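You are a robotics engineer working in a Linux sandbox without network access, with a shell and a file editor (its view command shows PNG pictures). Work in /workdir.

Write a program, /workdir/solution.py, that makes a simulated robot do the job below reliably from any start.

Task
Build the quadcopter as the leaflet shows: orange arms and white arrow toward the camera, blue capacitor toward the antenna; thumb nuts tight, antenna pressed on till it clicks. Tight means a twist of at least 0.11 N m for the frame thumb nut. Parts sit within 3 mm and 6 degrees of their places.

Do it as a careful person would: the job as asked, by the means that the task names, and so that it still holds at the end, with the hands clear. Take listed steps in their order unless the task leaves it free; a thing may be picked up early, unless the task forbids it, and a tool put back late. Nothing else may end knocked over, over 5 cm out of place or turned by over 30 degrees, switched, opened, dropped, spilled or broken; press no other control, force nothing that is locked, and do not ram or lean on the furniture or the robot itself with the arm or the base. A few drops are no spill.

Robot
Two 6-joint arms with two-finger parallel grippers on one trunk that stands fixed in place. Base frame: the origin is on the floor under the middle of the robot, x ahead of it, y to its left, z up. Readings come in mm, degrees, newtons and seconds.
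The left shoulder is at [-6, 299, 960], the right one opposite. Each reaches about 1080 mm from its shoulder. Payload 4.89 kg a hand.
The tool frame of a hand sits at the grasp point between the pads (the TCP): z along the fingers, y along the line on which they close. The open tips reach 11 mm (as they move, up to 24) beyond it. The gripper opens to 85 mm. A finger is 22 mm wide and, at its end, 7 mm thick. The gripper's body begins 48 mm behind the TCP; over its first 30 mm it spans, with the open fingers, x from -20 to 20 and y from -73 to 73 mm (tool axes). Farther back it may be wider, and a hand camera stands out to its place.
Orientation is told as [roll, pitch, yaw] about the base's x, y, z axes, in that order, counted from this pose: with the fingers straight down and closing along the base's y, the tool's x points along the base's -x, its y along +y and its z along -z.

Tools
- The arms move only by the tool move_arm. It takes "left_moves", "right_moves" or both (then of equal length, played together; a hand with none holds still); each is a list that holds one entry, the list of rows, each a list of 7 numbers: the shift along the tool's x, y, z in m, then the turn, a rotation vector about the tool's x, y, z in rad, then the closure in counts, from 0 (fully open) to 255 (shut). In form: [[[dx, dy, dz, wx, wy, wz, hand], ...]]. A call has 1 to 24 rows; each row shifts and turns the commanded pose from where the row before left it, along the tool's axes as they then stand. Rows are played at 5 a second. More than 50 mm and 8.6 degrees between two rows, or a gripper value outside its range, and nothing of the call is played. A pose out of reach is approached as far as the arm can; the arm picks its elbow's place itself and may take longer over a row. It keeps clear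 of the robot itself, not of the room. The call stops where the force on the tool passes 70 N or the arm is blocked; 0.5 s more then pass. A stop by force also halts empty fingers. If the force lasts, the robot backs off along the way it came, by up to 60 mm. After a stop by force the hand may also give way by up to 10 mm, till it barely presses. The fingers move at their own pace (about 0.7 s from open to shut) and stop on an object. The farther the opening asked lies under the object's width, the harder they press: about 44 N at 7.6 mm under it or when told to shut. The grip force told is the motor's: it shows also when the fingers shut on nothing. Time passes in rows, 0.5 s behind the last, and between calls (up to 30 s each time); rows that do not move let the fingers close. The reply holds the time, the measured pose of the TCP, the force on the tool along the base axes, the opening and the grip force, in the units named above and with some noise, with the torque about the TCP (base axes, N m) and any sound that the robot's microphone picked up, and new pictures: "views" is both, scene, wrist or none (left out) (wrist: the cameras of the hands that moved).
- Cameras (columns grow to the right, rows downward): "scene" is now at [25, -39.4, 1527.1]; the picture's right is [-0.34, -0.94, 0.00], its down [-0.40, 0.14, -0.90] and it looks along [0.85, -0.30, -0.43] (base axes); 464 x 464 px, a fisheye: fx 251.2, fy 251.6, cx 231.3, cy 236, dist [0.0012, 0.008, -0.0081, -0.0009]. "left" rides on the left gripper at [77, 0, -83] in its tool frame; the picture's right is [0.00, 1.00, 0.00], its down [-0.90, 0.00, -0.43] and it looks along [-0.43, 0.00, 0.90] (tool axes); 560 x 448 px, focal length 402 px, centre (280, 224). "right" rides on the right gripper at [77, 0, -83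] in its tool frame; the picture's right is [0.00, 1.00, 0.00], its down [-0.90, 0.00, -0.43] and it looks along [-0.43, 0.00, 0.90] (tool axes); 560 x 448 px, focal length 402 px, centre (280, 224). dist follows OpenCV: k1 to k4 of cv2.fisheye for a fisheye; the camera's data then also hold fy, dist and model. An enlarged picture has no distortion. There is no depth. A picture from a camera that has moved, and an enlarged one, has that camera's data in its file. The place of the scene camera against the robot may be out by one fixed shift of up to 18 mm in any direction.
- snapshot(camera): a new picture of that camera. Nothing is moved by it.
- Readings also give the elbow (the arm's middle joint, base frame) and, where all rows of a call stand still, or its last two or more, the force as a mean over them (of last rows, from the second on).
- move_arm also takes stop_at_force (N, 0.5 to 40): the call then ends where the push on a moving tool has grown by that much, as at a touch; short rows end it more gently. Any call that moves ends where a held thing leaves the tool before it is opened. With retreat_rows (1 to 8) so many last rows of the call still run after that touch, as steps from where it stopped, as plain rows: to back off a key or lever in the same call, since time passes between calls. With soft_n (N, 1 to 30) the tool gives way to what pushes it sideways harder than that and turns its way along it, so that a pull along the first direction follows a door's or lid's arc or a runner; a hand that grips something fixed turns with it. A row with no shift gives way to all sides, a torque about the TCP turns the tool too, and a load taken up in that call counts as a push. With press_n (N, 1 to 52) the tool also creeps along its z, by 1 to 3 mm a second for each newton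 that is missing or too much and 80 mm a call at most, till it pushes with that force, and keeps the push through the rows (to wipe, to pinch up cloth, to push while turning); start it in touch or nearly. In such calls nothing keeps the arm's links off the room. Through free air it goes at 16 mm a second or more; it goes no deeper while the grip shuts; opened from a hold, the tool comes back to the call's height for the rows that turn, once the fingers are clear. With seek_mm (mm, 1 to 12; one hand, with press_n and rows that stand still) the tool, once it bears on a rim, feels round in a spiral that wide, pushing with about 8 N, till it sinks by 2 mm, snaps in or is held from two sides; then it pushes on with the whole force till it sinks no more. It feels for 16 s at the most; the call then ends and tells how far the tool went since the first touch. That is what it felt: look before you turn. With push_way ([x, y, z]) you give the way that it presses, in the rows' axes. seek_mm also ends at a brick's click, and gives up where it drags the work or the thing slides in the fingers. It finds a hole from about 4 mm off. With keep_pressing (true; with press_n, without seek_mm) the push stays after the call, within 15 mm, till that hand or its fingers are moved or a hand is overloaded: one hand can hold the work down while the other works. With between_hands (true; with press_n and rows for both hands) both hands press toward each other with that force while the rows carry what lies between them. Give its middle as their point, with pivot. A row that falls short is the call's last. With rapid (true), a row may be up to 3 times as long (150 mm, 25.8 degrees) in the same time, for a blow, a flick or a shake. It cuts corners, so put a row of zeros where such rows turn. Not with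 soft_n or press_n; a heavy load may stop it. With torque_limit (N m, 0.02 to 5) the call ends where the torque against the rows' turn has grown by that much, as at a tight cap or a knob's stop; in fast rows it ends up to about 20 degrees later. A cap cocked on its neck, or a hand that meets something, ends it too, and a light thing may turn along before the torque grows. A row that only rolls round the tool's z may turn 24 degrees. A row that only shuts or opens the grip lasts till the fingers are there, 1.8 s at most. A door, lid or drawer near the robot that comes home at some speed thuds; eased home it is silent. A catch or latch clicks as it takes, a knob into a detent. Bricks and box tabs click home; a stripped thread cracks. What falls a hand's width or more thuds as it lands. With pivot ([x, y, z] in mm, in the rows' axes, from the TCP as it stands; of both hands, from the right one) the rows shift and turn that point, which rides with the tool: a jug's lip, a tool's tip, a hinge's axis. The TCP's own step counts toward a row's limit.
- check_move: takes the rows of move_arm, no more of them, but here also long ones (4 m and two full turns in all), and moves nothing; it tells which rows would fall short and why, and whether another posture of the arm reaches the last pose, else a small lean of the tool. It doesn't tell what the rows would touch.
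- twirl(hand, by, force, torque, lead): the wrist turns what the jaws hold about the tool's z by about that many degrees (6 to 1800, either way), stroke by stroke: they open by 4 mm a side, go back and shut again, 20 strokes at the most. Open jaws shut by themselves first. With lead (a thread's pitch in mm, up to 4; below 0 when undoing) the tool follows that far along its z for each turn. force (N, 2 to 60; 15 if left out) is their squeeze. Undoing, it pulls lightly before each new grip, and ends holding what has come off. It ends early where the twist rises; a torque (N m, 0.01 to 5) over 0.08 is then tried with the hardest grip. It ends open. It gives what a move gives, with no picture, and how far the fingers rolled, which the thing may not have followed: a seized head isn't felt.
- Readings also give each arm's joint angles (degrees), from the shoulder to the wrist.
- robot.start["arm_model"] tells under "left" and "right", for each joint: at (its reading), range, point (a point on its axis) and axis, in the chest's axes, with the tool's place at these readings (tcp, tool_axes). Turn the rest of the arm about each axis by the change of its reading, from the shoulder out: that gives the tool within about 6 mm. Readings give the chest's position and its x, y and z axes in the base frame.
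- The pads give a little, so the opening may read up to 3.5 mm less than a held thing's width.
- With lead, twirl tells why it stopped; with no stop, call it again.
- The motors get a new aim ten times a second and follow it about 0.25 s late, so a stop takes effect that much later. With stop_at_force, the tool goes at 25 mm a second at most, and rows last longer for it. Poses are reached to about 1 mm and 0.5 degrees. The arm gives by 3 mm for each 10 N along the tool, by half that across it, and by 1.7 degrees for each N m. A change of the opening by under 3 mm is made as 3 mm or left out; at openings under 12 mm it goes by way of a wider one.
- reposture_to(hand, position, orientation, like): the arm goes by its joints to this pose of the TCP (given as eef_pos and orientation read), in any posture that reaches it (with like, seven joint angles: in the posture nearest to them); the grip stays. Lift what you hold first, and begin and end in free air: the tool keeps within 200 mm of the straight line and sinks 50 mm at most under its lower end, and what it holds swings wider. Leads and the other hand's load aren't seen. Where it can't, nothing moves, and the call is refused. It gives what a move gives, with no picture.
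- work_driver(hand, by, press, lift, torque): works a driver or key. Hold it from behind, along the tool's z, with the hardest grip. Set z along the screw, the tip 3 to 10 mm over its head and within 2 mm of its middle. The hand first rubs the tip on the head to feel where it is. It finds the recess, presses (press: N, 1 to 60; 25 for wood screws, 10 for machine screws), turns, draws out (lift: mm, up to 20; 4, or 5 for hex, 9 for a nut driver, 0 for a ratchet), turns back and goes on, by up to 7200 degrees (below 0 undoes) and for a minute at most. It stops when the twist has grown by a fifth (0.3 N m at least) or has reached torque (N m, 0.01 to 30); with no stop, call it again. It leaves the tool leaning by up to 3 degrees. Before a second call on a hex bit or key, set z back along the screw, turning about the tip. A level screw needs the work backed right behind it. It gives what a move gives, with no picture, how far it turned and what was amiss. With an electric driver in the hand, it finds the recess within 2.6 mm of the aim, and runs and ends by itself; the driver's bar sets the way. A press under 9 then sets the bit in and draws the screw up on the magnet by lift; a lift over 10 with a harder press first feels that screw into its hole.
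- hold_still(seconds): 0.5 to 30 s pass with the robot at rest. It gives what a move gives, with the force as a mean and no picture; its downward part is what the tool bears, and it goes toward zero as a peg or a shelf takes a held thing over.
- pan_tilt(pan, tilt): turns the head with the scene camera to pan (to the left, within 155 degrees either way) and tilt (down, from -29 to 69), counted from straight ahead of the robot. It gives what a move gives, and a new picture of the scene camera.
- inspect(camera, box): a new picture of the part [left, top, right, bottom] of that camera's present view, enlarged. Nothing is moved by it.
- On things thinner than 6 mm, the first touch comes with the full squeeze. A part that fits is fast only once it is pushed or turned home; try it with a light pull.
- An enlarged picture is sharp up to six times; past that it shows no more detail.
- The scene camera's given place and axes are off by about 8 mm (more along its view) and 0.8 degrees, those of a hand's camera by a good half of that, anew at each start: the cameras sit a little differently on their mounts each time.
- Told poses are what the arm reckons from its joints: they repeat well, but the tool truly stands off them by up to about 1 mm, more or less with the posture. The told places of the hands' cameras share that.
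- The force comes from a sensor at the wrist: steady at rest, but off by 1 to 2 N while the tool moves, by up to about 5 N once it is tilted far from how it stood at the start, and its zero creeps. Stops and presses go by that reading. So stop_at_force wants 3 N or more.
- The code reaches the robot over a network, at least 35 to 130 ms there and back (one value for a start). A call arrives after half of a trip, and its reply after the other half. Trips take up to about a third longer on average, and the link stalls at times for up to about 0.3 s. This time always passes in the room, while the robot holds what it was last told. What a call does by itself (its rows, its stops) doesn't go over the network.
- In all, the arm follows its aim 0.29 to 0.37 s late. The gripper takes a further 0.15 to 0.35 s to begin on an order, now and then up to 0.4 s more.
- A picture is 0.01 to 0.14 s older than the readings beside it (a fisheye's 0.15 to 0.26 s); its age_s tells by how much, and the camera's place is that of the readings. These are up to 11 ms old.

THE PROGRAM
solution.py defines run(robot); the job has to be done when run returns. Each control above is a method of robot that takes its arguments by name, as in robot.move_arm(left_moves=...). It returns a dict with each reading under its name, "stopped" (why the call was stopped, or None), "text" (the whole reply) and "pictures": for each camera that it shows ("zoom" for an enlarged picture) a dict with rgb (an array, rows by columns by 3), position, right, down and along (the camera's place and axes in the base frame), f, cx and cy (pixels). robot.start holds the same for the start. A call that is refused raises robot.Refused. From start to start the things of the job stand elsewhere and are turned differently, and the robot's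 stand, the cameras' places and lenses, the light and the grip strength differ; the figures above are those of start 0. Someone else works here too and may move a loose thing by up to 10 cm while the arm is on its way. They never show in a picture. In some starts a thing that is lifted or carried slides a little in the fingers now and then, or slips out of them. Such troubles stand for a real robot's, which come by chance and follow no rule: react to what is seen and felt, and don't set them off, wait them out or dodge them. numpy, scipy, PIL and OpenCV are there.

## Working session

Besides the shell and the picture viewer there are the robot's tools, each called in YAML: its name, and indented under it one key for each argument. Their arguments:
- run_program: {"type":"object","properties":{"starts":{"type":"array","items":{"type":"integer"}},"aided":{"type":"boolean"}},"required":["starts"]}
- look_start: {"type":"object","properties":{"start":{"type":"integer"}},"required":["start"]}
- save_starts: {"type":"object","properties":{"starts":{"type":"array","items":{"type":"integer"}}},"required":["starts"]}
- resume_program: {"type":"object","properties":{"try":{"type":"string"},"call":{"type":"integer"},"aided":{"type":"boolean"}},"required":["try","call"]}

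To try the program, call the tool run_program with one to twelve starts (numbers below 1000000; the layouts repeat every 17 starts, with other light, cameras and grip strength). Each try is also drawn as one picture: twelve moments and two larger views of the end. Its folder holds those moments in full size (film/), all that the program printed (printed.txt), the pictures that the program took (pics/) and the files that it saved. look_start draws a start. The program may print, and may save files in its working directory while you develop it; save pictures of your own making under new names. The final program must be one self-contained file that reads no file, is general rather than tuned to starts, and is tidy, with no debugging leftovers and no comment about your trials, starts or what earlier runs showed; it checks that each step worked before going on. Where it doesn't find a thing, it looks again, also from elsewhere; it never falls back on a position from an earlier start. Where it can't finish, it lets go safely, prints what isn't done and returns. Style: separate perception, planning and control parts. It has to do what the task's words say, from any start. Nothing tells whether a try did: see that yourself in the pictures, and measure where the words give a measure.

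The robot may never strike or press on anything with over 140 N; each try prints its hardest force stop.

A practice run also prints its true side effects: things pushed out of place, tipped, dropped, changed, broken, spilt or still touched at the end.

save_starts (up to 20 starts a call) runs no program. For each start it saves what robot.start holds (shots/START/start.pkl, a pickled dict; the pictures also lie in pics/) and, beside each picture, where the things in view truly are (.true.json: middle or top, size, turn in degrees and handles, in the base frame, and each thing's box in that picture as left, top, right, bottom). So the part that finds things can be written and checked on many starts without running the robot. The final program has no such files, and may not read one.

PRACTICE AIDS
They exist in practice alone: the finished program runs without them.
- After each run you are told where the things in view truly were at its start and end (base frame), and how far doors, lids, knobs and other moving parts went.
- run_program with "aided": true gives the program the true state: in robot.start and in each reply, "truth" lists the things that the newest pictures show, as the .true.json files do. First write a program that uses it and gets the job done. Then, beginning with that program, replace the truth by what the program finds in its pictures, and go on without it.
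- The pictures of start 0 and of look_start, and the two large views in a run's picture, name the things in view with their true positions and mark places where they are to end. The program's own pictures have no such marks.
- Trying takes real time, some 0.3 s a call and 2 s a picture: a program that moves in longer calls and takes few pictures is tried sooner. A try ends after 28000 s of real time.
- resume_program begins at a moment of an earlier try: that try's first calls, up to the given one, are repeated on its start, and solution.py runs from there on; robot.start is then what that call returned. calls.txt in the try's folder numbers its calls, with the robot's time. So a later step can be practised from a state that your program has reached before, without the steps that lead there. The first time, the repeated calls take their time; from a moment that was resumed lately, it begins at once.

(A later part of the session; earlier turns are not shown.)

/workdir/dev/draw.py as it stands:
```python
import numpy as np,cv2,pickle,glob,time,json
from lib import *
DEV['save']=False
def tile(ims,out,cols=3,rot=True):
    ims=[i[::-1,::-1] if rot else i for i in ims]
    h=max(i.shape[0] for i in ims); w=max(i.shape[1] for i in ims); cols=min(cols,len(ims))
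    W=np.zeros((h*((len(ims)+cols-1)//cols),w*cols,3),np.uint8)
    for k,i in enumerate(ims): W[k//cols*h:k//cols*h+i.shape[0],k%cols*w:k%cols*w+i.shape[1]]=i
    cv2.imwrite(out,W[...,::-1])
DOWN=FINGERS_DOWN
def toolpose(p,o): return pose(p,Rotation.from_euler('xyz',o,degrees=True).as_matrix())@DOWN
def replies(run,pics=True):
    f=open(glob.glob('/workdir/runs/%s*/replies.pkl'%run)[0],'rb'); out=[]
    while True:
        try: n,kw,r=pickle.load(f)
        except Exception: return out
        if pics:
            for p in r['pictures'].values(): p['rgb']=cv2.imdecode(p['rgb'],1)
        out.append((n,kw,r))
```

```bash
cd /workdir && cat dev/mid_310.py dev/watch_run.py dev/w1.py; cat dev/t64.py dev/t65.py; cat build.py; ls runs/044_start322; cat runs/044_start322/printed.txt | head -80
```

```text
END={'loose': [('antenna', [[0.9948262091599591, 0.10159134070438253, -0.00011429046799596494, 853.9748041371938], [-0.1015912790911376, 0.9948261178870362, 0.0004551729734761885, 126.14396509306268], [0.0001599407752157648, -0.0004412070888837496, 0.9999998898776206, 743.9178584555218], [0.0, 0.0, 0.0, 1.0]]), ('thumb nut', [[0.9999393232136112, -0.010755182528862789, 0.00238242310998533, 740.321313950757], [0.010862731652638262, 0.9986390723217609, -0.051009845063235054, -570.8369028261342], [-0.0018305606100095663, 0.05103262957268926, 0.9986953087737767, 745.8050948795996], [0.0, 0.0, 0.0, 1.0]]), ('thumb nut', [[0.9962340918503844, 0.08670429089591064, 1.3239241875293664e-05, 743.7775040309909], [-0.08670429153297564, 0.99623409011962, 5.9273080701613754e-05, -526.4565393388851], [-8.050153652098961e-06, -6.019776281115344e-05, 0.9999999981557129, 744.2114125469449], [0.0, 0.0, 0.0, 1.0]]), ('thumb nut', [[0.9997019588170711, -0.02441284768020604, -8.003408424461252e-05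, 718.0733537196495], [0.0244128554576415, 0.9997019570583173, 9.768405200332933e-05, -474.1614655850497], [7.762548476821601e-05, -9.960879866327007e-05, 0.9999999920261851, 744.3371233261787], [0.0, 0.0, 0.0, 1.0]]), ('thumb nut', [[0.9999000245685067, -0.013377343876496956, 0.004581215854970771, 686.0642601890689], [0.013005757619628728, 0.997225618872014, 0.07329335122689404, -676.4163403230366], [-0.005548976179382528, -0.0732264415094666, 0.9972999033025229, 742.4940676621089], [0.0, 0.0, 0.0, 1.0]])], 'fitted': [('bottom plate', [[1.0, 0.0, 0.0, 0.0], [0.0, 1.0, 0.0, 0.0], [0.0, 0.0, 1.0, 0.0], [0.0, 0.0, 0.0, 1.0]]), ('orange motor arm', [[0.7071067811865476, -0.7071067811865475, 0.0, 32.0], [0.7071067811865475, 0.7071067811865476, 0.0, 21.0], [0.0, 0.0, 1.0, 11.0], [0.0, 0.0, 0.0, 1.0]]), ('orange motor arm', [[0.7071067811865476, 0.7071067811865475, 0.0, 32.0], [-0.7071067811865475, 0.7071067811865476, 0.0, -21.0], [0.0, 0.0, 1.0, 11.0], [0.0, 0.0, 0.0, 1.0]]), ('teal motor arm', [[-0.7071067811865475, 0.7071067811865476, 0.0, -32.0], [-0.7071067811865476, -0.7071067811865475, 0.0, -21.0], [0.0, 0.0, 1.0, 11.0], [0.0, 0.0, 0.0, 1.0]]), ('teal motor arm', [[-0.7071067811865475, -0.7071067811865476, 0.0, -32.0], [0.7071067811865476, -0.7071067811865475, 0.0, 21.0], [0.0, 0.0, 1.0, 11.0], [0.0, 0.0, 0.0, 1.0]]), ('clamp plate', [[1.0, 0.0, 0.0, 0.0], [0.0, 1.0, 0.0, 0.0], [0.0, 0.0, 1.0, 16.0], [0.0, 0.0, 0.0, 1.0]]), ('speed controller', [[1.0, 0.0, 0.0, 0.0], [0.0, 1.0, 0.0, 0.0], [0.0, 0.0, 1.0, 21.5], [0.0, 0.0, 0.0, 1.0]]), ('flight controller', [[1.0, 0.0, 0.0, 0.0], [0.0, 1.0, 0.0, 0.0], [0.0, 0.0, 1.0, 29.5], [0.0, 0.0, 0.0, 1.0]]), ('nose camera', [[1.0, 0.0, 0.0, 62.0], [0.0, 1.0, 0.0, 0.0], [0.0, 0.0, 1.0, 11.0], [0.0, 0.0, 0.0, 1.0]]), ('standoff', [[1.0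, 0.0, 0.0, 32.0], [0.0, 1.0, 0.0, 21.0], [0.0, 0.0, 1.0, 18.5], [0.0, 0.0, 0.0, 1.0]]), ('standoff', [[1.0, 0.0, 0.0, 32.0], [0.0, 1.0, 0.0, -21.0], [0.0, 0.0, 1.0, 18.5], [0.0, 0.0, 0.0, 1.0]]), ('standoff', [[1.0, 0.0, 0.0, -32.0], [0.0, 1.0, 0.0, -21.0], [0.0, 0.0, 1.0, 18.5], [0.0, 0.0, 0.0, 1.0]]), ('standoff', [[1.0, 0.0, 0.0, -32.0], [0.0, 1.0, 0.0, 21.0], [0.0, 0.0, 1.0, 18.5], [0.0, 0.0, 0.0, 1.0]]), ('top plate', [[1.0, 0.0, 0.0, 0.0], [0.0, 1.0, 0.0, 0.0], [0.0, 0.0, 1.0, 46.5], [0.0, 0.0, 0.0, 1.0]])], 'site': [[6.123233995736766e-17, -1.0, 0.0, 789.4], [1.0, 6.123233995736766e-17, 0.0, -301.2], [0.0, 0.0, 1.0, 740.0], [0.0, 0.0, 0.0, 1.0]], 'outline': [[-1.0, -0.0, 654.0], [0.9942070475658493, -0.10748184298009182, -1385.978365228284], [0.003095960394746542, -0.9999952075031331, -874.0205790408962], [0.0, 1.0, -320.0], [0.9723873019805175, 0.2333729524753242, -1311.555992911322]], 'fixtures': [('arm tray', [[0.9999974411710953, -0.0020987435298742726, 0.0008443499612127559, 810.1836305578387], [0.0020988101326347964, 0.9999977944534109, -7.800218410612072e-05, 33.73968614453445], [-0.0008441843923803706, 7.977411476596152e-05, 0.9999996404943364, 739.9181201796786], [0.0, 0.0, 0.0, 1.0]]), ('plate tray', [[0.9998754379029228, -0.015778606501019348, 0.00037980958869860093, 814.9817232113767], [0.015779362460135084, 0.9998733403438907, -0.0020772553772371357, -588.6012283719108], [-0.0003469852869471592, 0.0020829897831170932, 0.9999977703749015, 740.3046283356106], [0.0, 0.0, 0.0, 1.0]]), ('leaflet', [[0.9935718556765875, 0.11320321376790672, 0.0, 1013.1504281954124], [-0.11320321376790672, 0.9935718556765875, 0.0, -261.01713912795], [0.0, 0.0, 1.0, 740.0], [0.0, 0.0, 0.0, 1.0]])], 'hands': [(0, [[0.9999631492734805, 0.00790706619934012, 0.003343411309139984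, -2.7399200144290097], [-0.007888458298153158, 0.9999535249518127, -0.005542577209409044, 1.4767807787970906], [-0.0033870814488480214, 0.005515998600726371, 0.9999790504999065, -3.254818506864572], [0.0, 0.0, 0.0, 1.0]], [1.0109670987038883, 1.0, 0.9714946070878274]), (0, [[0.9999842912878565, 0.002824070972692762, -0.004841673332617316, 0.44701347961809473], [-0.0028325029923954126, 0.9999944823307784, -0.0017355790943963396, -5.974206415317417], [0.004836745219324104, 0.0017492658848867935, 0.9999867728947937, -10.659385213297279], [0.0, 0.0, 0.0, 1.0]], [0.9342372881355933, 1.0, 0.9901771956856703])]}
MODEL={'arm_model': {'left': {'at': [26.3, 18.58, 0.0, 78.94, 97.55, 90.02, 26.34], 'range': [[-170.0, 170.0], [-95.0, 112.0], [0.0, 0.0], [2.0, 164.0], [-66.0, 273.0], [-170.0, 170.0], [-175.0, 175.0]], 'point': [[60.0, 420.0, 0.0], [-1.1, 296.3, 0.0], [-1.1, 296.3, 0.0], [178.3, 353.7, 402.9], [526.7, 181.5, 351.5], [470.4, 67.7, 351.5], [560.1, 23.4, 251.6]], 'axis': [[0.0, 0.0, -1.0], [0.443, 0.8965, 0.0], [0.0, 0.0, 0.0], [0.443, 0.8965, 0.0], [-0.443, -0.8965, 0.0], [0.8965, -0.443, 0.0005], [-0.0006, 0.0, 1.0]], 'slides': [False, False, False, False, False, False, False], 'tcp': [560.2, 23.4, 109.5], 'tool_axes': [[-1.0, -0.0007, -0.0006], [-0.0007, 1.0, 0.0], [0.0006, 0.0, -1.0]]}, 'right': {'at': [-23.14, -4.8, 0.0, 105.61, 100.88, 89.98, -23.16], 'range': [[-170.0, 170.0], [-95.0, 112.0], [0.0, 0.0], [2.0, 164.0], [-66.0, 273.0], [-170.0, 170.0], [-175.0, 175.0]], 'point': [[60.0, -420.0, 0.0], [114.2, -293.1, 0.0], [114.2, -293.1, 0.0], [30.1, -399.6, 423.5], [384.1, -550.9, 349.9], [434.0, -434.1, 349.9], [526.1, -473.4, 250.1]], 'axis': [[0.0, 0.0, 1.0], [0.3929, 0.9196, 0.0], [0.0, 0.0, 0.0], [0.3929, 0.9196, 0.0], [-0.3929, -0.9196, 0.0], [-0.9196, 0.3929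, -0.0011], [0.0011, -0.0002, -1.0]], 'slides': [False, False, False, False, False, False, False], 'tcp': [526.3, -473.4, 108.0], 'tool_axes': [[-1.0, -0.0004, -0.0011], [-0.0004, 1.0, -0.0002], [0.0011, -0.0002, -1.0]]}}, 'chest position': [-0.0, 0.0, 960.0], 'chest axes': [[1.0, 0.0, 0.0], [0.0, 1.0, 0.0], [0.0, 0.0, 1.0]]}
def setup(robot):
    robot=Spy(robot)
    robot.start={**MODEL,**robot.start}
    robot.start.update(robot.hold_still(seconds=0.5))
    job=Job(robot); A=np.array
    restore(job,dict(loose=[(n,A(S)) for n,S in END['loose']],fitted=[(n,A(S)) for n,S in END['fitted']],site=A(END['site']),outline=A(END['outline']),fixtures=[(n,A(T)) for n,T in END['fixtures']],hands=[(c,A(e),A(g)) for c,e,g in END['hands']]))
    job.arms.right.set_opening(FULLY_OPEN)
    return job
def watch(job):
    L,R,b=job.arms.left,job.arms.right,job.bench
    L.set_opening(FULLY_OPEN)
    ok=any(job.scout.aim_camera(L,b.site[:3,3]+(0,0,10),530,yaw,55) and not log('watch',yaw,fmt(L.pose)) for yaw in (-70,-90,-50,110,90,70))
    job.arms.park=lambda hand,relief:None if hand is L else Arms.park(job.arms,hand,relief)
    pts=place(b.site,[(a*125,c*115,z) for a in(1,-1) for c in (1,-1) for z in (0,30)])
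    def shot(tag):
        v=L.close_view(pts,5); _pickle.dump((tag,DEV['robot'].n,v.told,v.focal,v.centre,cv2.imencode('.png',v.raw)[1],v.hand.pose,R.pose,R.opening,len(b.fitted),b.site),F); F.flush()
    F=open('watch.pkl','wb'); play=R.play
    def played(rows,**kw):
        r=play(rows,**kw)
        if np.linalg.norm((R.pose-b.site)[:2,3])<150 and R.pose[2,3]<TABLE_Z+95: shot('%d rows roll %.0f w %.0f z %.1f F %s T %.2f %s'%(len(rows),R.roll,R.opening,R.pose[2,3],R.force,R.twist,'STOP' if r else ''))
        return r
    R.play=played; shot('begin'); return shot
def run(robot):
    job=setup(robot); shot=watch(job); b=job.bench
    for g in NUT.grips:
        if g.fits: g.tool=g.tool@shift(1.6)
    kind,seat=LEAFLET_STEPS[13]
    job.persist(job.advance,kind,seat); shot('fitted')
from draw import *
import sys,pickle,lib
lib.DEV['quiet']=True
exec(open('/workdir/dev/mid_%s.py'%sys.argv[1][-3:]).read())
f=open('/workdir/runs/%s/watch.pkl'%sys.argv[1],'rb'); eye=Eye(np.array(END['hands'][0][1]),np.array(END['hands'][0][2]))
core=Shape(BOTTOM_PLATE.pieces+[p.moved(s) for k,s in LEAFLET_STEPS[4:13] for p in k.pieces])
site=np.array(END['site']); arms=[site@s for k,s in LEAFLET_STEPS[:4]]; first=None; i=0; last=None
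while True:
    try: tag,n,told,foc,cen,png,hp,rp,ro,nf,_=pickle.load(f)
    except EOFError: break
    v=View(dict(position=told[:3,3],right=told[:3,0],down=told[:3,1],along=told[:3,2],f=foc,cx=cen[0]+.5,cy=cen[1]+.5,rgb=cv2.imdecode(png,1)),eye,Body(Shape(hand_pieces(85.2)[:4]),hp))
    rh=Body(Shape(hand_pieces(ro)),rp)
    bodies=[Body(core,site)]+[Body(k,T) for (k,_),T in zip(LEAFLET_STEPS,arms)]
    fits=fit_bodies(bodies,[v],[belief((2,2,.1),(.03,.03,2))]+[belief((1.5,1.5,.1),(.1,.1,2),T) for T in arms],(4,2,1) if first is None else (2,1),[rh])
    site=fits[0].pose; site=shift(*site[:2,3],TABLE_Z)@turn('z',heading(site))
    mot=[place(x.pose,(105,0,0)) for x in fits[1:]]
    sk=[np.degrees(place(inverse(site@s),m)[1]/112.5) for m,(k,s) in zip(mot,LEAFLET_STEPS)]
    arms=[site@s@shift(-7.5)@turn('z',a)@shift(7.5) for a,(k,s) in zip(sk,LEAFLET_STEPS)]
    if first is None: first=site
    if i in(0,20): cv2.imwrite('/workdir/pics/w%d.png'%i,overlay(v,[b.at(x.pose) for b,x in zip(bodies,fits)],[rh])[...,::-1])
    print('%3d %5.1f %5.1f %5.2f | %s | %s'%(n,*(site-first)[:2,3],heading(site)-heading(first),' '.join('%4.1f'%a for a in sk),tag),flush=True); i+=1
from draw import *
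import sys,pickle,lib
lib.DEV['quiet']=True
exec(open('/workdir/dev/mid_%s.py'%sys.argv[1][-3:]).read())
f=open('/workdir/runs/%s/watch.pkl'%sys.argv[1],'rb'); eye=Eye(np.array(END['hands'][0][1]),np.array(END['hands'][0][2]))
core=Shape(BOTTOM_PLATE.pieces+[p.moved(s) for k,s in LEAFLET_STEPS[4:13] for p in k.pieces])
site=np.array(END['site']); arms=[site@s for k,s in LEAFLET_STEPS[:4]]; first=None; i=0; last=None
while True:
    try: tag,n,told,foc,cen,png,hp,rp,ro,nf,_=pickle.load(f)
    except EOFError: break
    v=View(dict(position=told[:3,3],right=told[:3,0],down=told[:3,1],along=told[:3,2],f=foc,cx=cen[0]+.5,cy=cen[1]+.5,rgb=cv2.imdecode(png,1)),eye,Body(Shape(hand_pieces(85.2)[:4]),hp))
    rh=Body(Shape(hand_pieces(ro)),rp)
    bodies=[Body(core,site)]+[Body(k,T) for (k,_),T in zip(LEAFLET_STEPS,arms)]
    fits=fit_bodies(bodies,[v],[belief((2,2,.1),(.03,.03,2))]+[belief((1.5,1.5,.1),(.1,.1,2),T) for T in arms],(4,2,1) if first is None else (2,1),[rh])
    site=fits[0].pose; site=shift(*site[:2,3],TABLE_Z)@turn('z',heading(site))
    mot=[place(x.pose,(105,0,0)) for x in fits[1:]]
    sk=[np.degrees(place(inverse(site@s),m)[1]/112.5) for m,(k,s) in zip(mot,LEAFLET_STEPS)]
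    arms=[site@s@shift(-7.5)@turn('z',a)@shift(7.5) for a,(k,s) in zip(sk,LEAFLET_STEPS)]
    if first is None: first=site
    if i in(0,20): cv2.imwrite('/workdir/pics/w%d.png'%i,overlay(v,[b.at(x.pose) for b,x in zip(bodies,fits)],[rh])[...,::-1])
    stud=place(site,(32,21,0))[:2]; st0=place(first,(32,21,0))[:2]; tip=place(rp,(0,0,10))[:2]; print('%3d rot %5.2f stud %5.2f %5.2f tcp %5.2f %5.2f lean %5.2f %5.2f| %s'%(n,heading(site)-heading(first),*(stud-st0),*(tip-st0),*np.degrees(rp[:2,2]),tag),flush=True); i+=1
    if n>100 or tag=='fitted': break
import glob,sys,re
# build.py            -> dev/lib.py
# build.py dev [files] -> solution.py with dev lines and extra files ; build.py final -> clean solution.py
src=''.join(open(f).read() for f in sorted(glob.glob('/workdir/src/*.py')))
tools=open('/workdir/dev/devtools.py').read()
open('/workdir/dev/lib.py','w').write(src+tools)
if sys.argv[1:2]==['dev']:
    open('/workdir/solution.py','w').write(src+tools+''.join('\n\n'+open(f).read() for f in sys.argv[2:]))
if sys.argv[1:2]==['final']:
    open('/workdir/solution.py','w').write(''.join(l for l in src.splitlines(True) if not l.rstrip().endswith('#dev')))
calls.txt
film
film.png
pics
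printed.txt
solution.py
Trying again: the orange motor arm does not look as it should.
The quadcopter is built.
```

```bash
cd /workdir && ls runs | tail -32; ls -la runs/*/watch.pkl; diff -r src_036 src | head -220
```

```text
031_start216
032_start211
032_start216
032_start217
032_start218
033_start306
033_start307
033_start308
033_start309
034_start310
034_start311
034_start312
034_start313
035_start310
036_start310
037_start310
038_start310
039_start310
040_start310
041_start310
042_start314
042_start315
042_start316
042_start317
043_start318
043_start319
043_start320
043_start321
044_start322
044_start323
044_start324
044_start325
-rw-r--r-- 1 agent agent 49003566 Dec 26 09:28 runs/036_start310/watch.pkl
-rw-r--r-- 1 agent agent 49481356 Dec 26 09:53 runs/037_start310/watch.pkl
-rw-r--r-- 1 agent agent  6848715 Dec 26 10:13 runs/038_start310/watch.pkl
-rw-r--r-- 1 agent agent 11673153 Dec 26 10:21 runs/039_start310/watch.pkl
-rw-r--r-- 1 agent agent  4474639 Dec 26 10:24 runs/040_start310/watch.pkl
-rw-r--r-- 1 agent agent 13758414 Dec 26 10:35 runs/041_start310/watch.pkl
diff -r src_036/d_bench.py src/d_bench.py
27,31d26
< def assembly(parts):
<     """The shape of these parts in their seats. Motor arms have too much play for their edges to be steered by."""
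<     return Shape([piece.moved(part.seat, part.kind not in MOTOR_ARMS) for part in parts for piece in part.pieces])
< 
< 
65c60,62
<         """From now on the part is seen as one with the bottom plate."""
---
>         """From now on the part is seen as one with the bottom plate. Arms have too much play to steer by."""
>         pieces = self.drone_shape.pieces if self.fitted else []
>         self.drone_shape = Shape(pieces + [piece.moved(seat, part.kind not in MOTOR_ARMS) for piece in part.pieces])
69,72d65
<         self.drone_shape = assembly(self.fitted)
< 
<     def drone_without(self, part):
<         return Body(assembly(other for other in self.fitted if other is not part), self.site)
345,352d337
< 
<     def skew(self, part, views):
<         """By how many degrees a fitted motor arm has swung on its pins, as far as the views tell."""
<         goal = self.site @ part.seat
<         beliefs = [belief((1, 1, 0.15), (0.05, 0.05, 1)), belief((1, 1, 0.3), (0.3, 0.5, 4), goal)]
<         drone, arm = fit_bodies([self.drone_without(part), part.at(goal)], views, beliefs, (6, 3, 1.5, 0.8))
<         log("skew", part.kind.name, fmte(inverse(drone.pose @ part.seat) @ arm.pose), drone.support, arm.support, fmt(drone.pose))  #dev
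<         return abs(heading(inverse(drone.pose @ part.seat) @ arm.pose)) * (min(drone.support, arm.support) > FAIR_FIT)
diff -r src_036/f_planning.py src/f_planning.py
61d60
< MOTOR_PLAY = 9.0                      # round the motor of a fitted arm, which may have swung to either side
366,373d364
< 
< 
< def motor_grip(bench, hand, part):
<     """The best grip on the motor of a fitted arm that closes across the arm; None if there is none."""
<     relief = Relief([bench.drone_without(part), *bench.fixtures, *bench.loose])
<     across = [grip for grip in part.kind.grips if not grip.fits and abs(grip.tool[1, 1]) > 0.99]
<     stances = Stances(hand, relief, part.kind, bench.site @ part.seat, across, {MOTOR_PLAY: 0.0}, TAKING_SLANT)
<     return next(iter(stances.ranked_grips()), None)
diff -r src_036/h_looking.py src/h_looking.py
122,123c122,123
<     def view_drone(self):
<         """Views of the drone from two opposite sides."""
---
>     def inspect_drone(self):
>         """The fitted parts that two views from opposite sides do not show in their places."""
130c130
<         return views
---
>         return self.bench.out_of_place(views)
diff -r src_036/i_handling.py src/i_handling.py
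161,163c161,163
<     def regrip(self, hand, level, roll):
<         """Lets go of a nut, rolls back, and grips it again with the TCP at this height."""
<         rows = [hand.row(shift(z=-1.5))]
---
>     def regrip(self, hand, level, roll, ease=1.5):
>         """Eases the push on a nut, lets go, rolls back, and grips it again with the TCP on its axis at this height."""
>         rows = [hand.row(shift(z=-ease))]
165c165,168
<         hand.play(rows + [hand.row(STILL)] + hand.rows_rolling_to(roll) + [hand.row(STILL)])
---
>         rows += [hand.row(STILL), hand.row(shift(*hand.load.in_hand[:2, 3]))]
>         log("  centring", hand.load.in_hand[:2, 3]) if not ease else None  #dev
>         hand.load.in_hand[:2, 3] = 0
>         hand.play(rows + hand.rows_rolling_to(roll) + [hand.row(STILL)])
175,176c178,179
<         """Runs the held nut down its stud stroke by stroke, then tightens it in small steps. The hand presses
<         down while it turns, so that the drone does not turn along."""
---
>         """Runs the held nut down its stud stroke by stroke, then tightens it in small steps. The hand turns about
>         the stud and presses down meanwhile: if the frame moved along, the loose motor arms would swing."""
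179c182,183
<         for _ in range(14):
---
>         for stroke in range(14):
>             self.regrip(hand, level + max(height - turned / 360 * THREAD_PITCH, 0), -165, 1.5 * bool(stroke))
186d189
<             self.regrip(hand, level + max(height - turned / 360 * THREAD_PITCH, 0), -165)
196c199
<             if np.mean(sorted(twists)[-3:]) >= TIGHT_ENOUGH:
---
>             if np.mean(sorted(twists[1:])[-3:]) >= TIGHT_ENOUGH:
226,236d228
< 
<     def straighten(self, hand, part, grip):
<         """Closes the fingers on a fitted arm's motor where that should stand, which swings the arm into line."""
<         tool, opening = self.bench.site @ part.seat @ grip.tool, grip.width + 2 * MOTOR_PLAY
<         self.arms.travel(hand, raised(tool, 55))
<         hand.set_opening(opening)
<         if not hand.feel(tool, 5, 4):
<             hand.set_opening(0)
<             log("straighten", part.kind.name, fmt(hand.pose), hand.opening, hand.force, hand.twist)  #dev
<             hand.set_opening(opening)
<         hand.move([raised(hand.aim, 45)], 12)
diff -r src_036/j_job.py src/j_job.py
8d7
< MOST_SKEW = 1.3     # degrees; the middle of a motor arm is then about as many mm off
124,132d122
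<     def straighten_arms(self, views):
<         """Motor arms may swing on their pins while the nuts are turned. Tells whether any was straightened."""
<         bench, hand = self.bench, self.arms.right
<         crooked = [part for part in bench.fitted if part.kind in MOTOR_ARMS and bench.skew(part, views) > MOST_SKEW]
<         holds = [(part, grip) for part in crooked if (grip := motor_grip(bench, hand, part))]
<         for part, grip in holds:
<             self.handler.straighten(hand, part, grip)
<         return bool(holds)
< 
134,139c124
<         views = self.scout.view_drone()
<         for _ in range(2):
<             if not self.straighten_arms(views):
<                 break
<             views = self.scout.view_drone()
<         unseen = [part.kind.name for part in self.bench.out_of_place(views)]
---
>         unseen = [part.kind.name for part in self.scout.inspect_drone()]
```

```bash
cd /workdir && cat src/bb_kinds.py; cat src/g_control.py
```

```text
class Shape:
    """Pieces that belong together."""

    def __init__(self, pieces):
        self.pieces = pieces
        self.vertices = np.vstack([piece.vertices for piece in pieces])
        self.low, self.high = self.vertices.min(0), self.vertices.max(0)
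        self.centre = (self.low + self.high) / 2
        self.radius = np.linalg.norm(self.vertices - self.centre, axis=1).max()

    @cached_property
    def skin(self):
        return thinned(np.vstack([piece.surface(1.2) for piece in self.pieces]), 0.8)

    @cached_property
    def rough_skin(self):
        return thinned(self.skin, 4.0)


@dataclass(eq=False)
class Body:
    """A shape at a pose."""
    shape: Shape
    pose: np.ndarray

    @property
    def pieces(self):
        return self.shape.pieces

    @property
    def centre(self):
        return place(self.pose, self.shape.centre)

    def at(self, new_pose):
        return Body(self.shape, new_pose)

    def vertices(self):
        return place(self.pose, self.shape.vertices)

    def spans(self, points, margin=0.0):
        """Whether the points lie over an oblong body whose origin is its middle."""
        local = (np.asarray(points)[..., :2] - self.pose[:2, 3]) @ self.pose[:2, :2]
        return (np.abs(local) < self.shape.high[:2] + margin).all(-1)

    def crossed_by(self, origin, rays):
        """Whether any of the unit rays, given in the body's frame, comes near it."""
        offset = self.shape.centre - origin
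        return bool(((rays @ offset) ** 2 >= offset @ offset - self.shape.radius ** 2).any())


# ======================================================================================================
# The kit: how each part is gripped, how it may lie, and where it goes
# ======================================================================================================

@dataclass(eq=False)
class Grip:
    tool: np.ndarray    # the tool's pose in the part's frame
    width: float
    cost: float
    fits: bool          # whether the part can be fitted with it, or only moved
    plunge: float       # how much farther the fingers go down if they meet nothing


def grips(width, spots, tilts=(0, 15, 30), sides=(0, 180), frame=np.eye(4), fits=True, deepest=np.inf):
    """Grips that close along the y axis of a frame on the part. Each spot is the x and z of the fingertips and
    a cost. The hand may lean by the tilts in the plane of its pads, with its camera on either side.
    Thin parts need all the depth there is: beside them the fingers feel their way down to the deepest z."""
    found = []
    for (x, z, cost), side, tilt in itertools.product(spots, sides, sorted({*tilts, *(-t for t in tilts)})):
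        tips = frame @ shift(x, 0, z + 6 * np.sin(np.radians(abs(tilt)))) @ turn("z", side)
        tool = tips @ turn("y", tilt) @ FINGERS_DOWN @ shift(z=-fingertip(width))
        found.append(Grip(tool, width, cost + (tilt < 0) * 0.3 + (side != 0) * 0.7, fits, max(z - deepest, 0)))
    return found


def improvised_grips(shape, frame):
    """Grips from above in a frame on the shape, closing along its y axis on two spots that face each other.
    The shape is mapped in the plane of the pads: how far each side of it stands out, in cells of 1 mm."""
    def under_pads(half_width, lowest, highest):
        size = highest - lowest + 1
        return np.roll(ndimage.maximum_filter(sides, (1, 2 * half_width + 1, size)), -lowest - size // 2, 2)

    points = place(inverse(frame), shape.skin)
    corner = points.min(0) - (12, 0, 12)
    cells = np.rint(points - corner).astype(int)[:, ::2]
    sides = np.full((2, *cells.max(0) + (13, 64)), -1e3)
    for side, sign in zip(sides, (1, -1)):
        np.maximum.at(side, tuple(cells.T), sign * points[:, 1])
    outer, thickness, found = under_pads(12, -1, 62), under_pads(2, -2, 2).sum(0), []
    middle = place(inverse(frame), shape.centre) - corner
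    for depth, cost in ((1, 3), (3, 1.2), (5, 0.4), (9, 0)):
        firm = (outer - under_pads(9, depth, 18) < 0.35).all(0) & (outer.sum(0) > 1.5) & (outer.sum(0) < 72)
        for x, z in np.argwhere(firm & ~np.roll(firm, -1, 1)):
            if (x - round(middle[0])) % 7 or cells[:, 1].max() - z > 62:
                continue
            width = outer[:, x, z].sum()
            contact = (thickness[max(x - 9, 0):x + 10, z + depth:z + 19] > width - 0.7).sum()
            tips = frame @ shift(corner[0] + x, (outer[0, x, z] - outer[1, x, z]) / 2, corner[2] + z)
            if contact:
                total = cost + min(25 / contact, 2) + abs(x - middle[0]) / 25 + 1.5 * (width < 6)
                found += [Grip(tips @ spin @ FINGERS_DOWN @ shift(z=-fingertip(width)), round(width), total, False,
                               3 * (depth < 5)) for spin in HALF_TURNS]
    return found


class Kind(Shape):
    """A kind of part. Turns are the moves that leave it looking and fitting the same; rests are the ways in which
    it can be laid on a flat floor, the proper one first; slide is how far it goes down over its pins; perch is how
    high above the floor it may be expected, for parts that lie on ribs or on other parts; foot is the point about
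    which it may rock as it lies."""

    def __init__(self, name, pieces, key_colour, grip_list=(), slide=0.0, turns=(np.eye(4),), rests=(np.eye(4),),
                 perch=0.0, foot=None):
        super().__init__(pieces)
        self.name, self.key_colour = name, key_colour
        self.slide, self.perch, self.foot = slide, perch, foot
        self.turns = np.array(turns)
        self.rests = [self.grounded(rest) for rest in rests]
        self.round = len(turns) > 2
        self.grips = [grip for grip in grip_list if not self.round or self.across_axis(grip)]
        self.key = Shape([piece for piece in pieces if piece.colour == key_colour and piece.traced])

    def across_axis(self, grip):
        """Whether the pads reach well past the part's axis; a round part slips out of them otherwise."""
        axis = place(inverse(grip.tool), np.linspace(self.low, self.high, 100) * UP)
        return ((np.abs(axis[:, 0]) < FINGER_WIDTH / 2 - 2.5) & (axis[:, 2] < fingertip(grip.width) - 2.5)).any()

    @cached_property
    def all_grips(self):
        """The usual grips, and those that serve when the part has fallen or lies in a tight place."""
        closings = [np.eye(4)] if self.round else [turn("z", angle) for angle in (0, 90, 45, -45)]
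        frames = [closing @ turn("y", angle) for closing in closings for angle in range(0, 360, 15)]
        frames += [SIDES[0] @ turn("y", angle) for angle in range(0, 15 if self.round else 360, 15)]
        return self.grips + [grip for frame in frames for grip in improvised_grips(self, frame)]

    def grounded(self, frame):
        """The pose with this orientation at which the part just touches a floor at height 0."""
        return pose((0, 0, -(self.vertices @ frame[2, :3]).min()), frame[:3, :3])

    def turned_like(self, frame, model):
        """Of the poses that look the same as this one, the one that is nearest to the model."""
        options = frame @ self.turns
        nearest = options[np.einsum("nij,ij->n", options[:, :3, :3], model[:3, :3]).argmax()]
        return nearest @ turn("z", heading(inverse(nearest) @ model)) if self.round else nearest

    def squared(self, frame):
        """The pose, with a round part that leans rolled about its axis so that grips on it close level."""
        leaning = self.round and 5 < lean(frame) < 175
        return frame @ turn("z", np.degrees(np.arctan2(frame[2, 1], frame[2, 0]))) if leaning else frame

    def alike(self, a, b, apart, turned_by):
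        """Whether two poses differ by less than so many mm and degrees."""
        a = self.turned_like(a, b)
        angle = lean(inverse(b) @ a) if self.round else angle_between(a, b)
        return np.linalg.norm(place(a, self.centre) - place(b, self.centre)) < apart and angle < turned_by


HALF_TURNS = [np.eye(4), turn("z", 180)]
ROUND = [turn("z", angle) for angle in range(0, 360, 15)]
SIDES = [turn("x", 90), turn("x", -90)]
CROSSWISE, UPSIDE_DOWN = turn("z", 90), turn("y", 180)
# A flat part is turned over by standing it on its edge, leaning so that it tips the right way up.
FLAT_RESTS = [np.eye(4), turn("y", 75), turn("y", -75), UPSIDE_DOWN]
SHALLOW, STEEP = (0, 10, 20, 30), (0, 15, 30, 45)
BOARD_SPOTS = [(x, z, abs(x) / 6 + cost) for x in (0, 7, -7) for z, cost in ((1, 0), (3.2, 1))]
PLATE_SPOTS = [(x, z, abs(x) / 15 + cost) for x in (0, 12, -12, 25, -25) for z, cost in ((-3, 0), (0.9, 1), (3.2, 3))]


def motor_arm(colour):
    held = grips(12.4, [(48, -3, 0), (48, 0.8, 0.8)]) + grips(12, [(72, -2, 2.5), (24, 0.8, 2.5)])
    for spin in ROUND[::2]:
        held += grips(28, [(0, 11, 3)], STEEP, [0], shift(*MOTOR) @ spin, fits=False)
    return Kind(f"{colour} motor arm", motor_arm_pieces(colour), colour, held, slide=44, foot=(*MOTOR, -11),
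                rests=[turn("y", -5.4), np.eye(4), *(turn("y", -3.7) @ side for side in SIDES)])


BOTTOM_PLATE = Kind("bottom plate", bottom_plate_pieces(), "black", grips(58, [(0, 4, 0), (0, 7, 1)], STEEP))
ORANGE_ARM, TEAL_ARM = motor_arm("orange"), motor_arm("teal")
CLAMP_PLATE = Kind("clamp plate", clamp_plate_pieces(), "black",
                   grips(33.5, [(13, 9, 0)], STEEP) + grips(33.5, [(13, 9, 0)], STEEP, frame=CROSSWISE, fits=False),
                   slide=39, turns=HALF_TURNS, rests=FLAT_RESTS, perch=9)
SPEED_CONTROLLER = Kind("speed controller", speed_controller_pieces(), "red",
                        grips(42, BOARD_SPOTS, SHALLOW, deepest=-2), slide=18.5, rests=FLAT_RESTS)
FLIGHT_CONTROLLER = Kind("flight controller", flight_controller_pieces(), "blue",
                         grips(39, BOARD_SPOTS, SHALLOW, deepest=-2)
                         + grips(39, BOARD_SPOTS, SHALLOW, frame=CROSSWISE, fits=False, deepest=-2),
                         slide=10.5, rests=FLAT_RESTS)
NOSE_CAMERA = Kind("nose camera", nose_camera_pieces(), "crimson",
                   grips(32, [(-1.5, 6, 0), (-1.5, 11, 0.4), (3, 11, 1)], STEEP)
                   + grips(28.5, [(0, 6, 2)], STEEP, frame=shift(4.2) @ CROSSWISE, fits=False),
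                   slide=12, rests=[np.eye(4), turn("y", -90), *SIDES, UPSIDE_DOWN])
STANDOFF = Kind("standoff", standoff_pieces(), "red",
                grips(10.5, [(0, 13, 0), (0, 19, 0.8), *((x, 15, 1) for x in (3.2, -3.2, 5, -5))], STEEP, [0]),
                slide=36.5, turns=ROUND + [shift(z=28) @ turn("x", 180) @ spin for spin in ROUND],
                rests=[np.eye(4), turn("y", 90)])
TOP_PLATE = Kind("top plate", top_plate_pieces(), "black", grips(58, PLATE_SPOTS, SHALLOW, [0], deepest=-5),
                 slide=8.5, turns=HALF_TURNS, rests=FLAT_RESTS, perch=9)
NUT = Kind("thumb nut", nut_pieces(), "gold",
           grips(17, [(0, 3, 0)], [0], [0])
           + grips(17, [(x, z, 0.1 + abs(x) / 6 + (z - 3) / 3) for x in (0, 4, -4, 7.5, -7.5) for z in (3, 6)],
                   (0, 12, 24, 36), [0], fits=False),
           slide=6, turns=ROUND, rests=[np.eye(4), turn("y", 90), UPSIDE_DOWN])
ANTENNA = Kind("antenna", antenna_pieces(), "red",
               grips(17.6, [(0, 53, 0)], (0, 15), [0])
               + grips(17.6, [(0, 53, 0), (2, 54, 0.5), (-2, 54, 0.5)], (30, 45), [0], fits=False),
               slide=8, turns=ROUND, rests=[np.eye(4), turn("y", 87.5)])

ARM_TRAY = Kind("arm tray", tray_pieces(270, [(x, -4.5, 14, 3.5, 15) for x in (-67.5, -17.5, 32.5, 82.5)]), "tray")
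PLATE_TRAY = Kind("plate tray", tray_pieces(280, [(56, y, 17.5, 3.5, 13) for y in (14, -24.5)]
                                            + [(x, -106, 3.5, 20, 13) for x in (-30, 40)],
                                            [(-25.5, y) for y in (107.5, 61, 14.5, -31)]), "tray")
LEAFLET = Kind("leaflet", leaflet_pieces(), "white")

# The steps of the leaflet: each part with its seat in the bottom plate's frame.
LEAFLET_STEPS = [
    *[(ORANGE_ARM if x > 0 else TEAL_ARM, shift(x, y, 11) @ turn("z", np.sign(y) * (45 if x > 0 else 135)))
      for x, y in STUDS],
    (CLAMP_PLATE, shift(z=16)),
    (SPEED_CONTROLLER, shift(z=21.5)),
    (FLIGHT_CONTROLLER, shift(z=29.5)),
    (NOSE_CAMERA, shift(CAMERA_PINS[0][0], 0, 11)),
    *[(STANDOFF, shift(x, y, 18.5)) for x, y in STUDS],
    (TOP_PLATE, shift(z=46.5)),
    *[(NUT, shift(*STUDS[corner], 49)) for corner in (0, 2, 1, 3)],
    (ANTENNA, shift(*SOCKET, 15)),
]
KIT = Counter([BOTTOM_PLATE] + [kind for kind, _ in LEAFLET_STEPS])
FINISHED_DRONE = Shape(BOTTOM_PLATE.pieces + [p.moved(seat) for kind, seat in LEAFLET_STEPS for p in kind.pieces])


# ======================================================================================================
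# Control
# ======================================================================================================

MAX_ROWS = 24
SHUT = 255
STILL = np.eye(4)
PAD_OVERLAP = 1.0   # so that no edge of a held part is looked for where it touches the pads


@dataclass
class Load:
    """A part in a hand."""
    part: Part
    grip: Grip
    in_hand: np.ndarray     # the part's pose in the tool frame

    def tool_for(self, part_pose):
        return part_pose @ inverse(self.in_hand)


class Hand:
    """One arm with its gripper and its camera."""

    def __init__(self, robot, side):
        self.robot, self.side = robot, side
        chest = pose(robot.start["chest position"], np.array(robot.start["chest axes"]).T)
        self.kinematics = Kinematics(robot.start["arm_model"][side], chest)
        self.eye = Eye()
        self.offset = np.zeros(3)   # of the tool as the camera's data tell it, from the tool's own reading
        self.load = None
        self.mishaps = []           # tool poses at which a move has gone wrong
        self.closure = 0
        self.read(robot.start)
        self.aim = self.pose

    def read(self, reply):
        rotation = Rotation.from_euler("xyz", reply[f"{self.side}_orientation"], degrees=True).as_matrix()
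        self.pose = pose(self.offset + reply[f"{self.side}_eef_pos"], rotation) @ FINGERS_DOWN
        self.opening = reply[f"{self.side}_gripper_width"]
        self.force = np.array(reply[f"{self.side}_force"])
        self.twist = reply[f"{self.side}_wrist_torque"][2]
        self.roll = reply[f"{self.side}_joint angles"][-1]
        self.heard = reply.get("heard") or ""
        return reply

    # ---- Moving ----

    def row(self, step):
        return [*map(float, step[:3, 3] / 1000), *map(float, to_vector(step)), self.closure]

    def rows_rolling_to(self, roll):
        count = int(abs(roll - self.roll) / 23.5) + 1
        return [self.row(turn("z", (roll - self.roll) / count))] * count

    def play(self, rows, **options):
        """Plays the rows; tells why they were cut short, or None."""
        for first in range(0, len(rows), MAX_ROWS):
            moves = {f"{self.side}_moves": [rows[first:first + MAX_ROWS]]}
            reply = self.read(self.robot.move_arm(**moves, **options))
            if reply["stopped"]:
                self.aim = self.pose
                return reply["stopped"]
        return None

    def follow(self, waypoints, stride=45.0, pause=0, **options):
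        """Moves through the poses in rows no longer than stride; tells why it stopped, or None."""
        rows, previous = [], self.aim
        for waypoint in waypoints:
            count = int(max(distance(previous, waypoint) / stride, angle_between(previous, waypoint) / 8)) + 1
            poses = [blend(previous, waypoint, k / count) for k in range(count + 1)]
            rows += [self.row(inverse(a) @ b) for a, b in zip(poses, poses[1:])]
            previous = waypoint
        self.aim = previous
        return self.play(rows + [self.row(STILL)] * pause, **options)

    def on_target(self):
        return distance(self.aim, self.pose) < 4 and angle_between(self.aim, self.pose) < 2

    def move(self, waypoints, stride=45.0):
        """Moves through free air and comes to rest. The next move makes up for most of what this one missed."""
        stopped = self.follow(waypoints, stride, pause=2)
        if not stopped and not self.on_target():
            self.wait()
        if not stopped and not self.on_target():
            self.aim = self.pose
            stopped = self.follow(waypoints[-1:], stride, pause=2)
        if stopped or not self.on_target():
            self.aim = self.pose
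            raise Trouble(f"the {self.side} arm did not get there ({stopped or 'out of reach'})")
        self.aim = blend(self.aim, self.pose, 0.6)

    def line_up(self, goal, point, tolerance=0.45):
        """Comes down to the goal again and again, till this point of the tool stands right above its place.
        The joints stick too much for small sideways steps."""
        for _ in range(6):
            self.move([raised(goal, 2), goal])
            miss = (place(self.pose, point) - place(goal, point))[:2]
            if np.linalg.norm(miss) < tolerance:
                break
        log("   lined up", _, miss.round(2))  #dev

    def feel(self, goal, stride, force):
        """Moves toward the goal till something is touched; tells whether something was."""
        stopped = self.follow([goal], stride, stop_at_force=force)
        self.check_load()
        return stopped is not None

    def wait(self, seconds=0.5):
        self.read(self.robot.hold_still(seconds=seconds))

    # ---- Gripping ----

    def aim_fingers(self, opening):
        self.closure = int(np.clip(round(SHUT * (1 - opening / FULLY_OPEN)), 0, SHUT))

    def set_opening(self, opening):
        self.aim_fingers(opening)
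        self.play([self.row(STILL)])

    def grips(self, width):
        """Whether the fingers have stopped on something about this wide."""
        return self.closure == SHUT and abs(self.opening - width) < 3.5

    def check_load(self):
        if self.load and not self.grips(self.load.grip.width):
            raise Trouble(f"the {self.load.part.kind.name} has left the fingers")

    def note_load(self):
        """Takes over a new measurement of the held part."""
        self.load.in_hand = inverse(self.pose) @ self.load.part.pose

    def skin(self):
        """Points on the hand and on what it holds, in the tool frame."""
        if not self.load:
            return swept_hand()
        held = place(self.load.in_hand, self.load.part.kind.rough_skin)
        return np.vstack([*hand_skin(self.load.grip.width, 0), held])

    # ---- Taking pictures ----

    def view_from(self, picture):
        """Makes a view of the picture, and brings the tool's pose in line with the camera's told place."""
        view = View(picture, self.eye, None)
        gap = view.told[:3, 3] - (self.pose @ CAMERA_MOUNT)[:3, 3]
        self.offset, self.pose, self.aim = self.offset + gap, shift(*gap) @ self.pose, shift(*gap) @ self.aim
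        view.hand = Body(Shape(hand_pieces(self.opening - PAD_OVERLAP * bool(self.load))[:4]), self.pose)
        if self.load:
            self.load.part.pose = self.pose @ self.load.in_hand
        view.call, view.opening = self.robot.n, self.opening  #dev
        return view

    def wide_view(self):
        return self.view_from(self.robot.snapshot(camera=self.side)["pictures"][self.side])

    def close_view(self, points=(), border=20):
        """An enlarged picture of the part of the camera's view that holds these points and the load."""
        held = place(self.pose @ self.load.in_hand, self.load.part.kind.vertices) if self.load else []
        local = place(inverse(self.pose @ CAMERA_MOUNT @ self.eye.error), [*points, *held])
        pixels = np.clip(PICTURE / 2 + FOCAL * local[:, :2] / np.maximum(local[:, 2:], 1), 0, PICTURE)
        low, high = pixels.min(0) - border, pixels.max(0) + border
        size = PICTURE * np.clip(((high - low) / PICTURE).max(), 0.2, 1.0)
        corner = np.clip((low + high - size) / 2, 0, PICTURE - size)
        window = [int(round(value)) for value in (*corner, *(corner + size))]
        return self.view_from(self.robot.inspect(camera=self.side, box=window)["pictures"]["zoom"])


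PARKED = {"left": shift(500, 420, 1020) @ FINGERS_DOWN, "right": shift(500, -520, 1020) @ FINGERS_DOWN}


class Arms:
    """Both hands, which take turns over the bench."""

    def __init__(self, robot, bench):
        self.bench = bench
        self.hands = self.left, self.right = Hand(robot, "left"), Hand(robot, "right")

    def relief(self):
        return Relief(self.bench.bodies())

    def cross(self, hand, goal, relief):
        lowest, stride = (TABLE_Z + 35, 20) if hand.load else (TABLE_Z + 88, 45)
        hand.move(crossing(hand.kinematics, relief, hand.aim, goal, hand.skin(), lowest), stride)
        hand.check_load()

    def park(self, hand, relief):
        if distance(hand.pose, PARKED[hand.side]) > 10:
            self.cross(hand, PARKED[hand.side], relief)

    def travel(self, hand, goal, aside=0.0):
        """Brings the hand to a clear pose at or over the goal, with the other hand out of the way."""
        relief = self.relief()
        self.park(self.left if hand is self.right else self.right, relief)
        self.cross(hand, vantage(hand.kinematics, relief, goal, hand.skin(), aside), relief)
```

```bash
cd /workdir && (time python3 dev/t64.py 041_start310 > /tmp/t64_041.txt) 2>&1 | tail -3; cat /tmp/t64_041.txt | cut -c1-150; cat runs/041_start310/printed.txt | cut -c1-200 | head -60
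```

```text
real	0m9.746s
user	0m15.426s
sys	0m0.216s
  6   0.0   0.0  0.00 |  0.3  0.3  0.2  0.1 | begin
 22   0.1   0.0  0.18 |  0.2  0.1 -0.0 -0.1 | 6 rows roll 1 w 18 z 830.1 F [-0.3  0.   1.2] T 0.01 
 24   0.1   0.0  0.13 |  0.1  0.2 -0.2  0.0 | 3 rows roll 1 w 18 z 827.0 F [-0.3  0.4  1.2] T 0.00 
 27   0.1   0.0  0.20 |  0.1  0.1 -0.1 -0.1 | 4 rows roll 1 w 18 z 824.9 F [-0.3  0.4  1.1] T 0.00 
 29  -0.3  -0.2  0.53 | -0.5 -0.4 -0.4 -0.3 | 5 rows roll 1 w 18 z 821.5 F [-1.9 -2.1  3.8] T 0.00 
 31  -0.3  -0.0  0.53 | -0.5 -0.3 -0.4 -0.3 | 1 rows roll 1 w 18 z 821.4 F [-1.1 -2.2  3.7] T 0.00 
 33  -0.5   0.0  0.39 | -0.4 -0.2 -0.0 -0.1 | 8 rows roll 1 w 18 z 821.2 F [-0.2 -0.6  1.9] T 0.01 STOP
 35  -0.5   0.1  0.36 | -0.4 -0.2 -0.4 -0.1 | 12 rows roll -165 w 25 z 821.0 F [-0.1  0.3  1. ] T -0.01 
 37  -0.5   0.4 -0.10 |  0.4  0.1 -0.1  0.7 | 3 rows roll -165 w 18 z 821.1 F [-0.5 -0.1  1. ] T 0.00 
 39  -0.2   0.8 -0.66 |  1.2  0.8  0.3  1.3 | 16 rows roll 165 w 17 z 820.3 F [-0.1  3.2  3.4] T 0.02 
 41  -0.4   0.6 -0.45 |  0.9  0.6  0.4  1.0 | 19 rows roll -165 w 25 z 820.3 F [-0.5  0.   1. ] T 0.02 
 43  -0.4   0.4 -0.30 |  0.5  0.5  0.3  0.7 | 3 rows roll -165 w 18 z 820.4 F [-0.5  0.7  1.1] T 0.00 
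 45  -0.3   0.3 -0.34 |  0.7  0.6  0.1  0.6 | 16 rows roll 165 w 18 z 819.6 F [1.3 2.2 3.2] T 0.02 
 47  -0.6   0.3 -0.10 |  0.2  0.4  0.2  0.5 | 19 rows roll -165 w 25 z 819.6 F [-0.4  0.3  0.9] T -0.01 
 49  -0.7   0.3 -0.17 |  0.2  0.5  0.1  0.6 | 3 rows roll -165 w 18 z 819.6 F [-0.5  0.2  0.9] T 0.00 
 51  -0.3   0.2 -0.28 |  0.5  0.8  0.5  0.4 | 16 rows roll 165 w 18 z 818.9 F [1.6 2.5 3. ] T 0.03 
 53  -0.4   0.2 -0.27 |  0.4  0.8  0.2  0.3 | 19 rows roll -165 w 25 z 819.2 F [0.  0.  0.9] T 0.02 
 55  -0.4   0.3 -0.41 |  0.7  1.0  0.4  0.6 | 3 rows roll -165 w 17 z 819.3 F [-0.3 -0.8  1.1] T 0.01 
 57  -0.3   0.4 -0.54 |  0.8  1.3  0.8  0.8 | 16 rows roll 165 w 17 z 818.7 F [-0.2  1.6  4.8] T 0.02 
 59  -0.4   0.2 -0.49 |  0.6  1.2  0.5  0.6 | 19 rows roll -165 w 25 z 818.4 F [-0.4  0.1  0.8] T -0.01 
 61  -0.4   0.2 -0.50 |  0.6  1.2  0.4  0.6 | 3 rows roll -165 w 18 z 818.5 F [-0.7 -0.1  1.2] T -0.03 
 63  -0.4   0.4 -0.66 |  0.9  1.4  0.5  0.7 | 16 rows roll 165 w 18 z 818.1 F [0.1 1.8 5. ] T -0.01 
 65  -0.4   0.1 -0.51 |  0.5  1.3  0.5  0.5 | 19 rows roll -165 w 25 z 818.2 F [-0.2  0.3  1.1] T 0.01 
 67  -0.4   0.0 -0.60 |  0.7  1.4  0.6  0.7 | 3 rows roll -165 w 18 z 817.4 F [-0.1 -0.4  1.4] T 0.01 
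 69  -0.5   0.3 -0.79 |  0.9  1.9  0.8  0.8 | 16 rows roll 165 w 18 z 816.6 F [1.8 1.4 2.8] T 0.01 
 71  -0.7   0.3 -0.38 |  0.2  1.8  1.0  0.4 | 19 rows roll -165 w 25 z 816.6 F [-0.3  0.   0.6] T 0.00 
 73  -0.7   0.4 -0.34 |  0.2  1.8  0.8  0.4 | 3 rows roll -165 w 17 z 817.8 F [-0.3 -0.2  1.1] T -0.01 
 75   0.1   0.4 -0.89 |  0.5  2.0  1.4  0.4 | 16 rows roll 23 w 17 z 817.4 F [-0.3  0.3  1.5] T -0.05 STOP
 77   0.1   0.5 -0.94 |  0.2  2.0  1.3  0.4 | 5 rows roll -0 w 25 z 818.8 F [-0.4  0.1  0.7] T 0.00 
 79  -0.0   0.6 -0.96 |  0.2  1.9  1.5  0.5 | 3 rows roll -0 w 18 z 817.1 F [-0.2 -0.1  0.7] T 0.01 
 81  -0.0   0.7 -0.96 |  0.3  1.9  1.2  0.4 | 2 rows roll -0 w 18 z 817.1 F [-1.8 -0.2  6.9] T 0.01 
 83   0.0   0.8 -1.00 |  0.2  1.9  1.0  0.5 | 2 rows roll 5 w 18 z 817.0 F [-2.  -0.2  7.3] T 0.11 
 85   0.0   0.8 -1.05 |  0.4  2.0  1.1  0.6 | 2 rows roll 11 w 18 z 817.0 F [-1.8 -0.4  7.5] T 0.11 
 87   0.1   0.7 -1.03 |  0.3  2.0  1.1  0.4 | 2 rows roll 17 w 18 z 817.0 F [-2.  -0.2  7.3] T 0.11 
 89   0.1   0.8 -1.03 |  0.3  2.0  0.9  0.5 | 2 rows roll 23 w 18 z 817.0 F [-2.1 -0.7  7.3] T 0.12 
 91   0.1   0.8 -1.03 |  0.3  2.0  0.9  0.5 | 2 rows roll 29 w 18 z 817.0 F [-1.8 -0.3  7. ] T 0.15 
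 93   0.2   0.8 -0.99 |  0.2  1.9  0.9  0.4 | 2 rows roll 35 w 18 z 816.8 F [ 1.  -0.9  6.7] T 0.10 
 95   0.1   0.7 -1.03 |  0.3  1.9  1.1  0.4 | 2 rows roll 41 w 18 z 816.6 F [-1.   0.1  7. ] T 0.04 
 97   0.1   0.9 -1.20 |  0.4  2.1  1.3  0.7 | 2 rows roll 48 w 18 z 816.5 F [ 0.5 -0.7  6.5] T -0.06 
 99   0.1   0.8 -1.13 |  0.4  2.1  1.2  0.6 | 2 rows roll 53 w 17 z 816.4 F [ 1.  -1.3  6.3] T 0.18 
101   0.1   0.9 -1.16 |  0.5  2.1  1.3  0.6 | 2 rows roll 59 w 17 z 816.3 F [ 1.1 -0.9  6.4] T 0.17 
103  -0.0   0.9 -1.26 |  0.5  2.1  1.4  0.7 | 2 rows roll 65 w 17 z 816.3 F [ 0.5 -1.2  6.4] T 0.19 
105  -0.0   0.8 -1.24 |  0.5  2.2  1.2  0.6 | 2 rows roll 71 w 17 z 816.2 F [0.4 2.  4.7] T 0.25 
107  -0.3   0.6 -1.15 |  0.3  2.1  1.2  0.6 | 1 rows roll 71 w 17 z 816.2 F [2.2 1.3 2.4] T 0.15 
109  -0.4   0.7 -1.19 |  0.4  2.1  1.2  0.7 | 1 rows roll 71 w 22 z 816.2 F [-0.3  0.3  0.9] T 0.03 
111  -0.4   0.5 -1.18 |  0.3  2.2  1.5  0.6 | fitted
```

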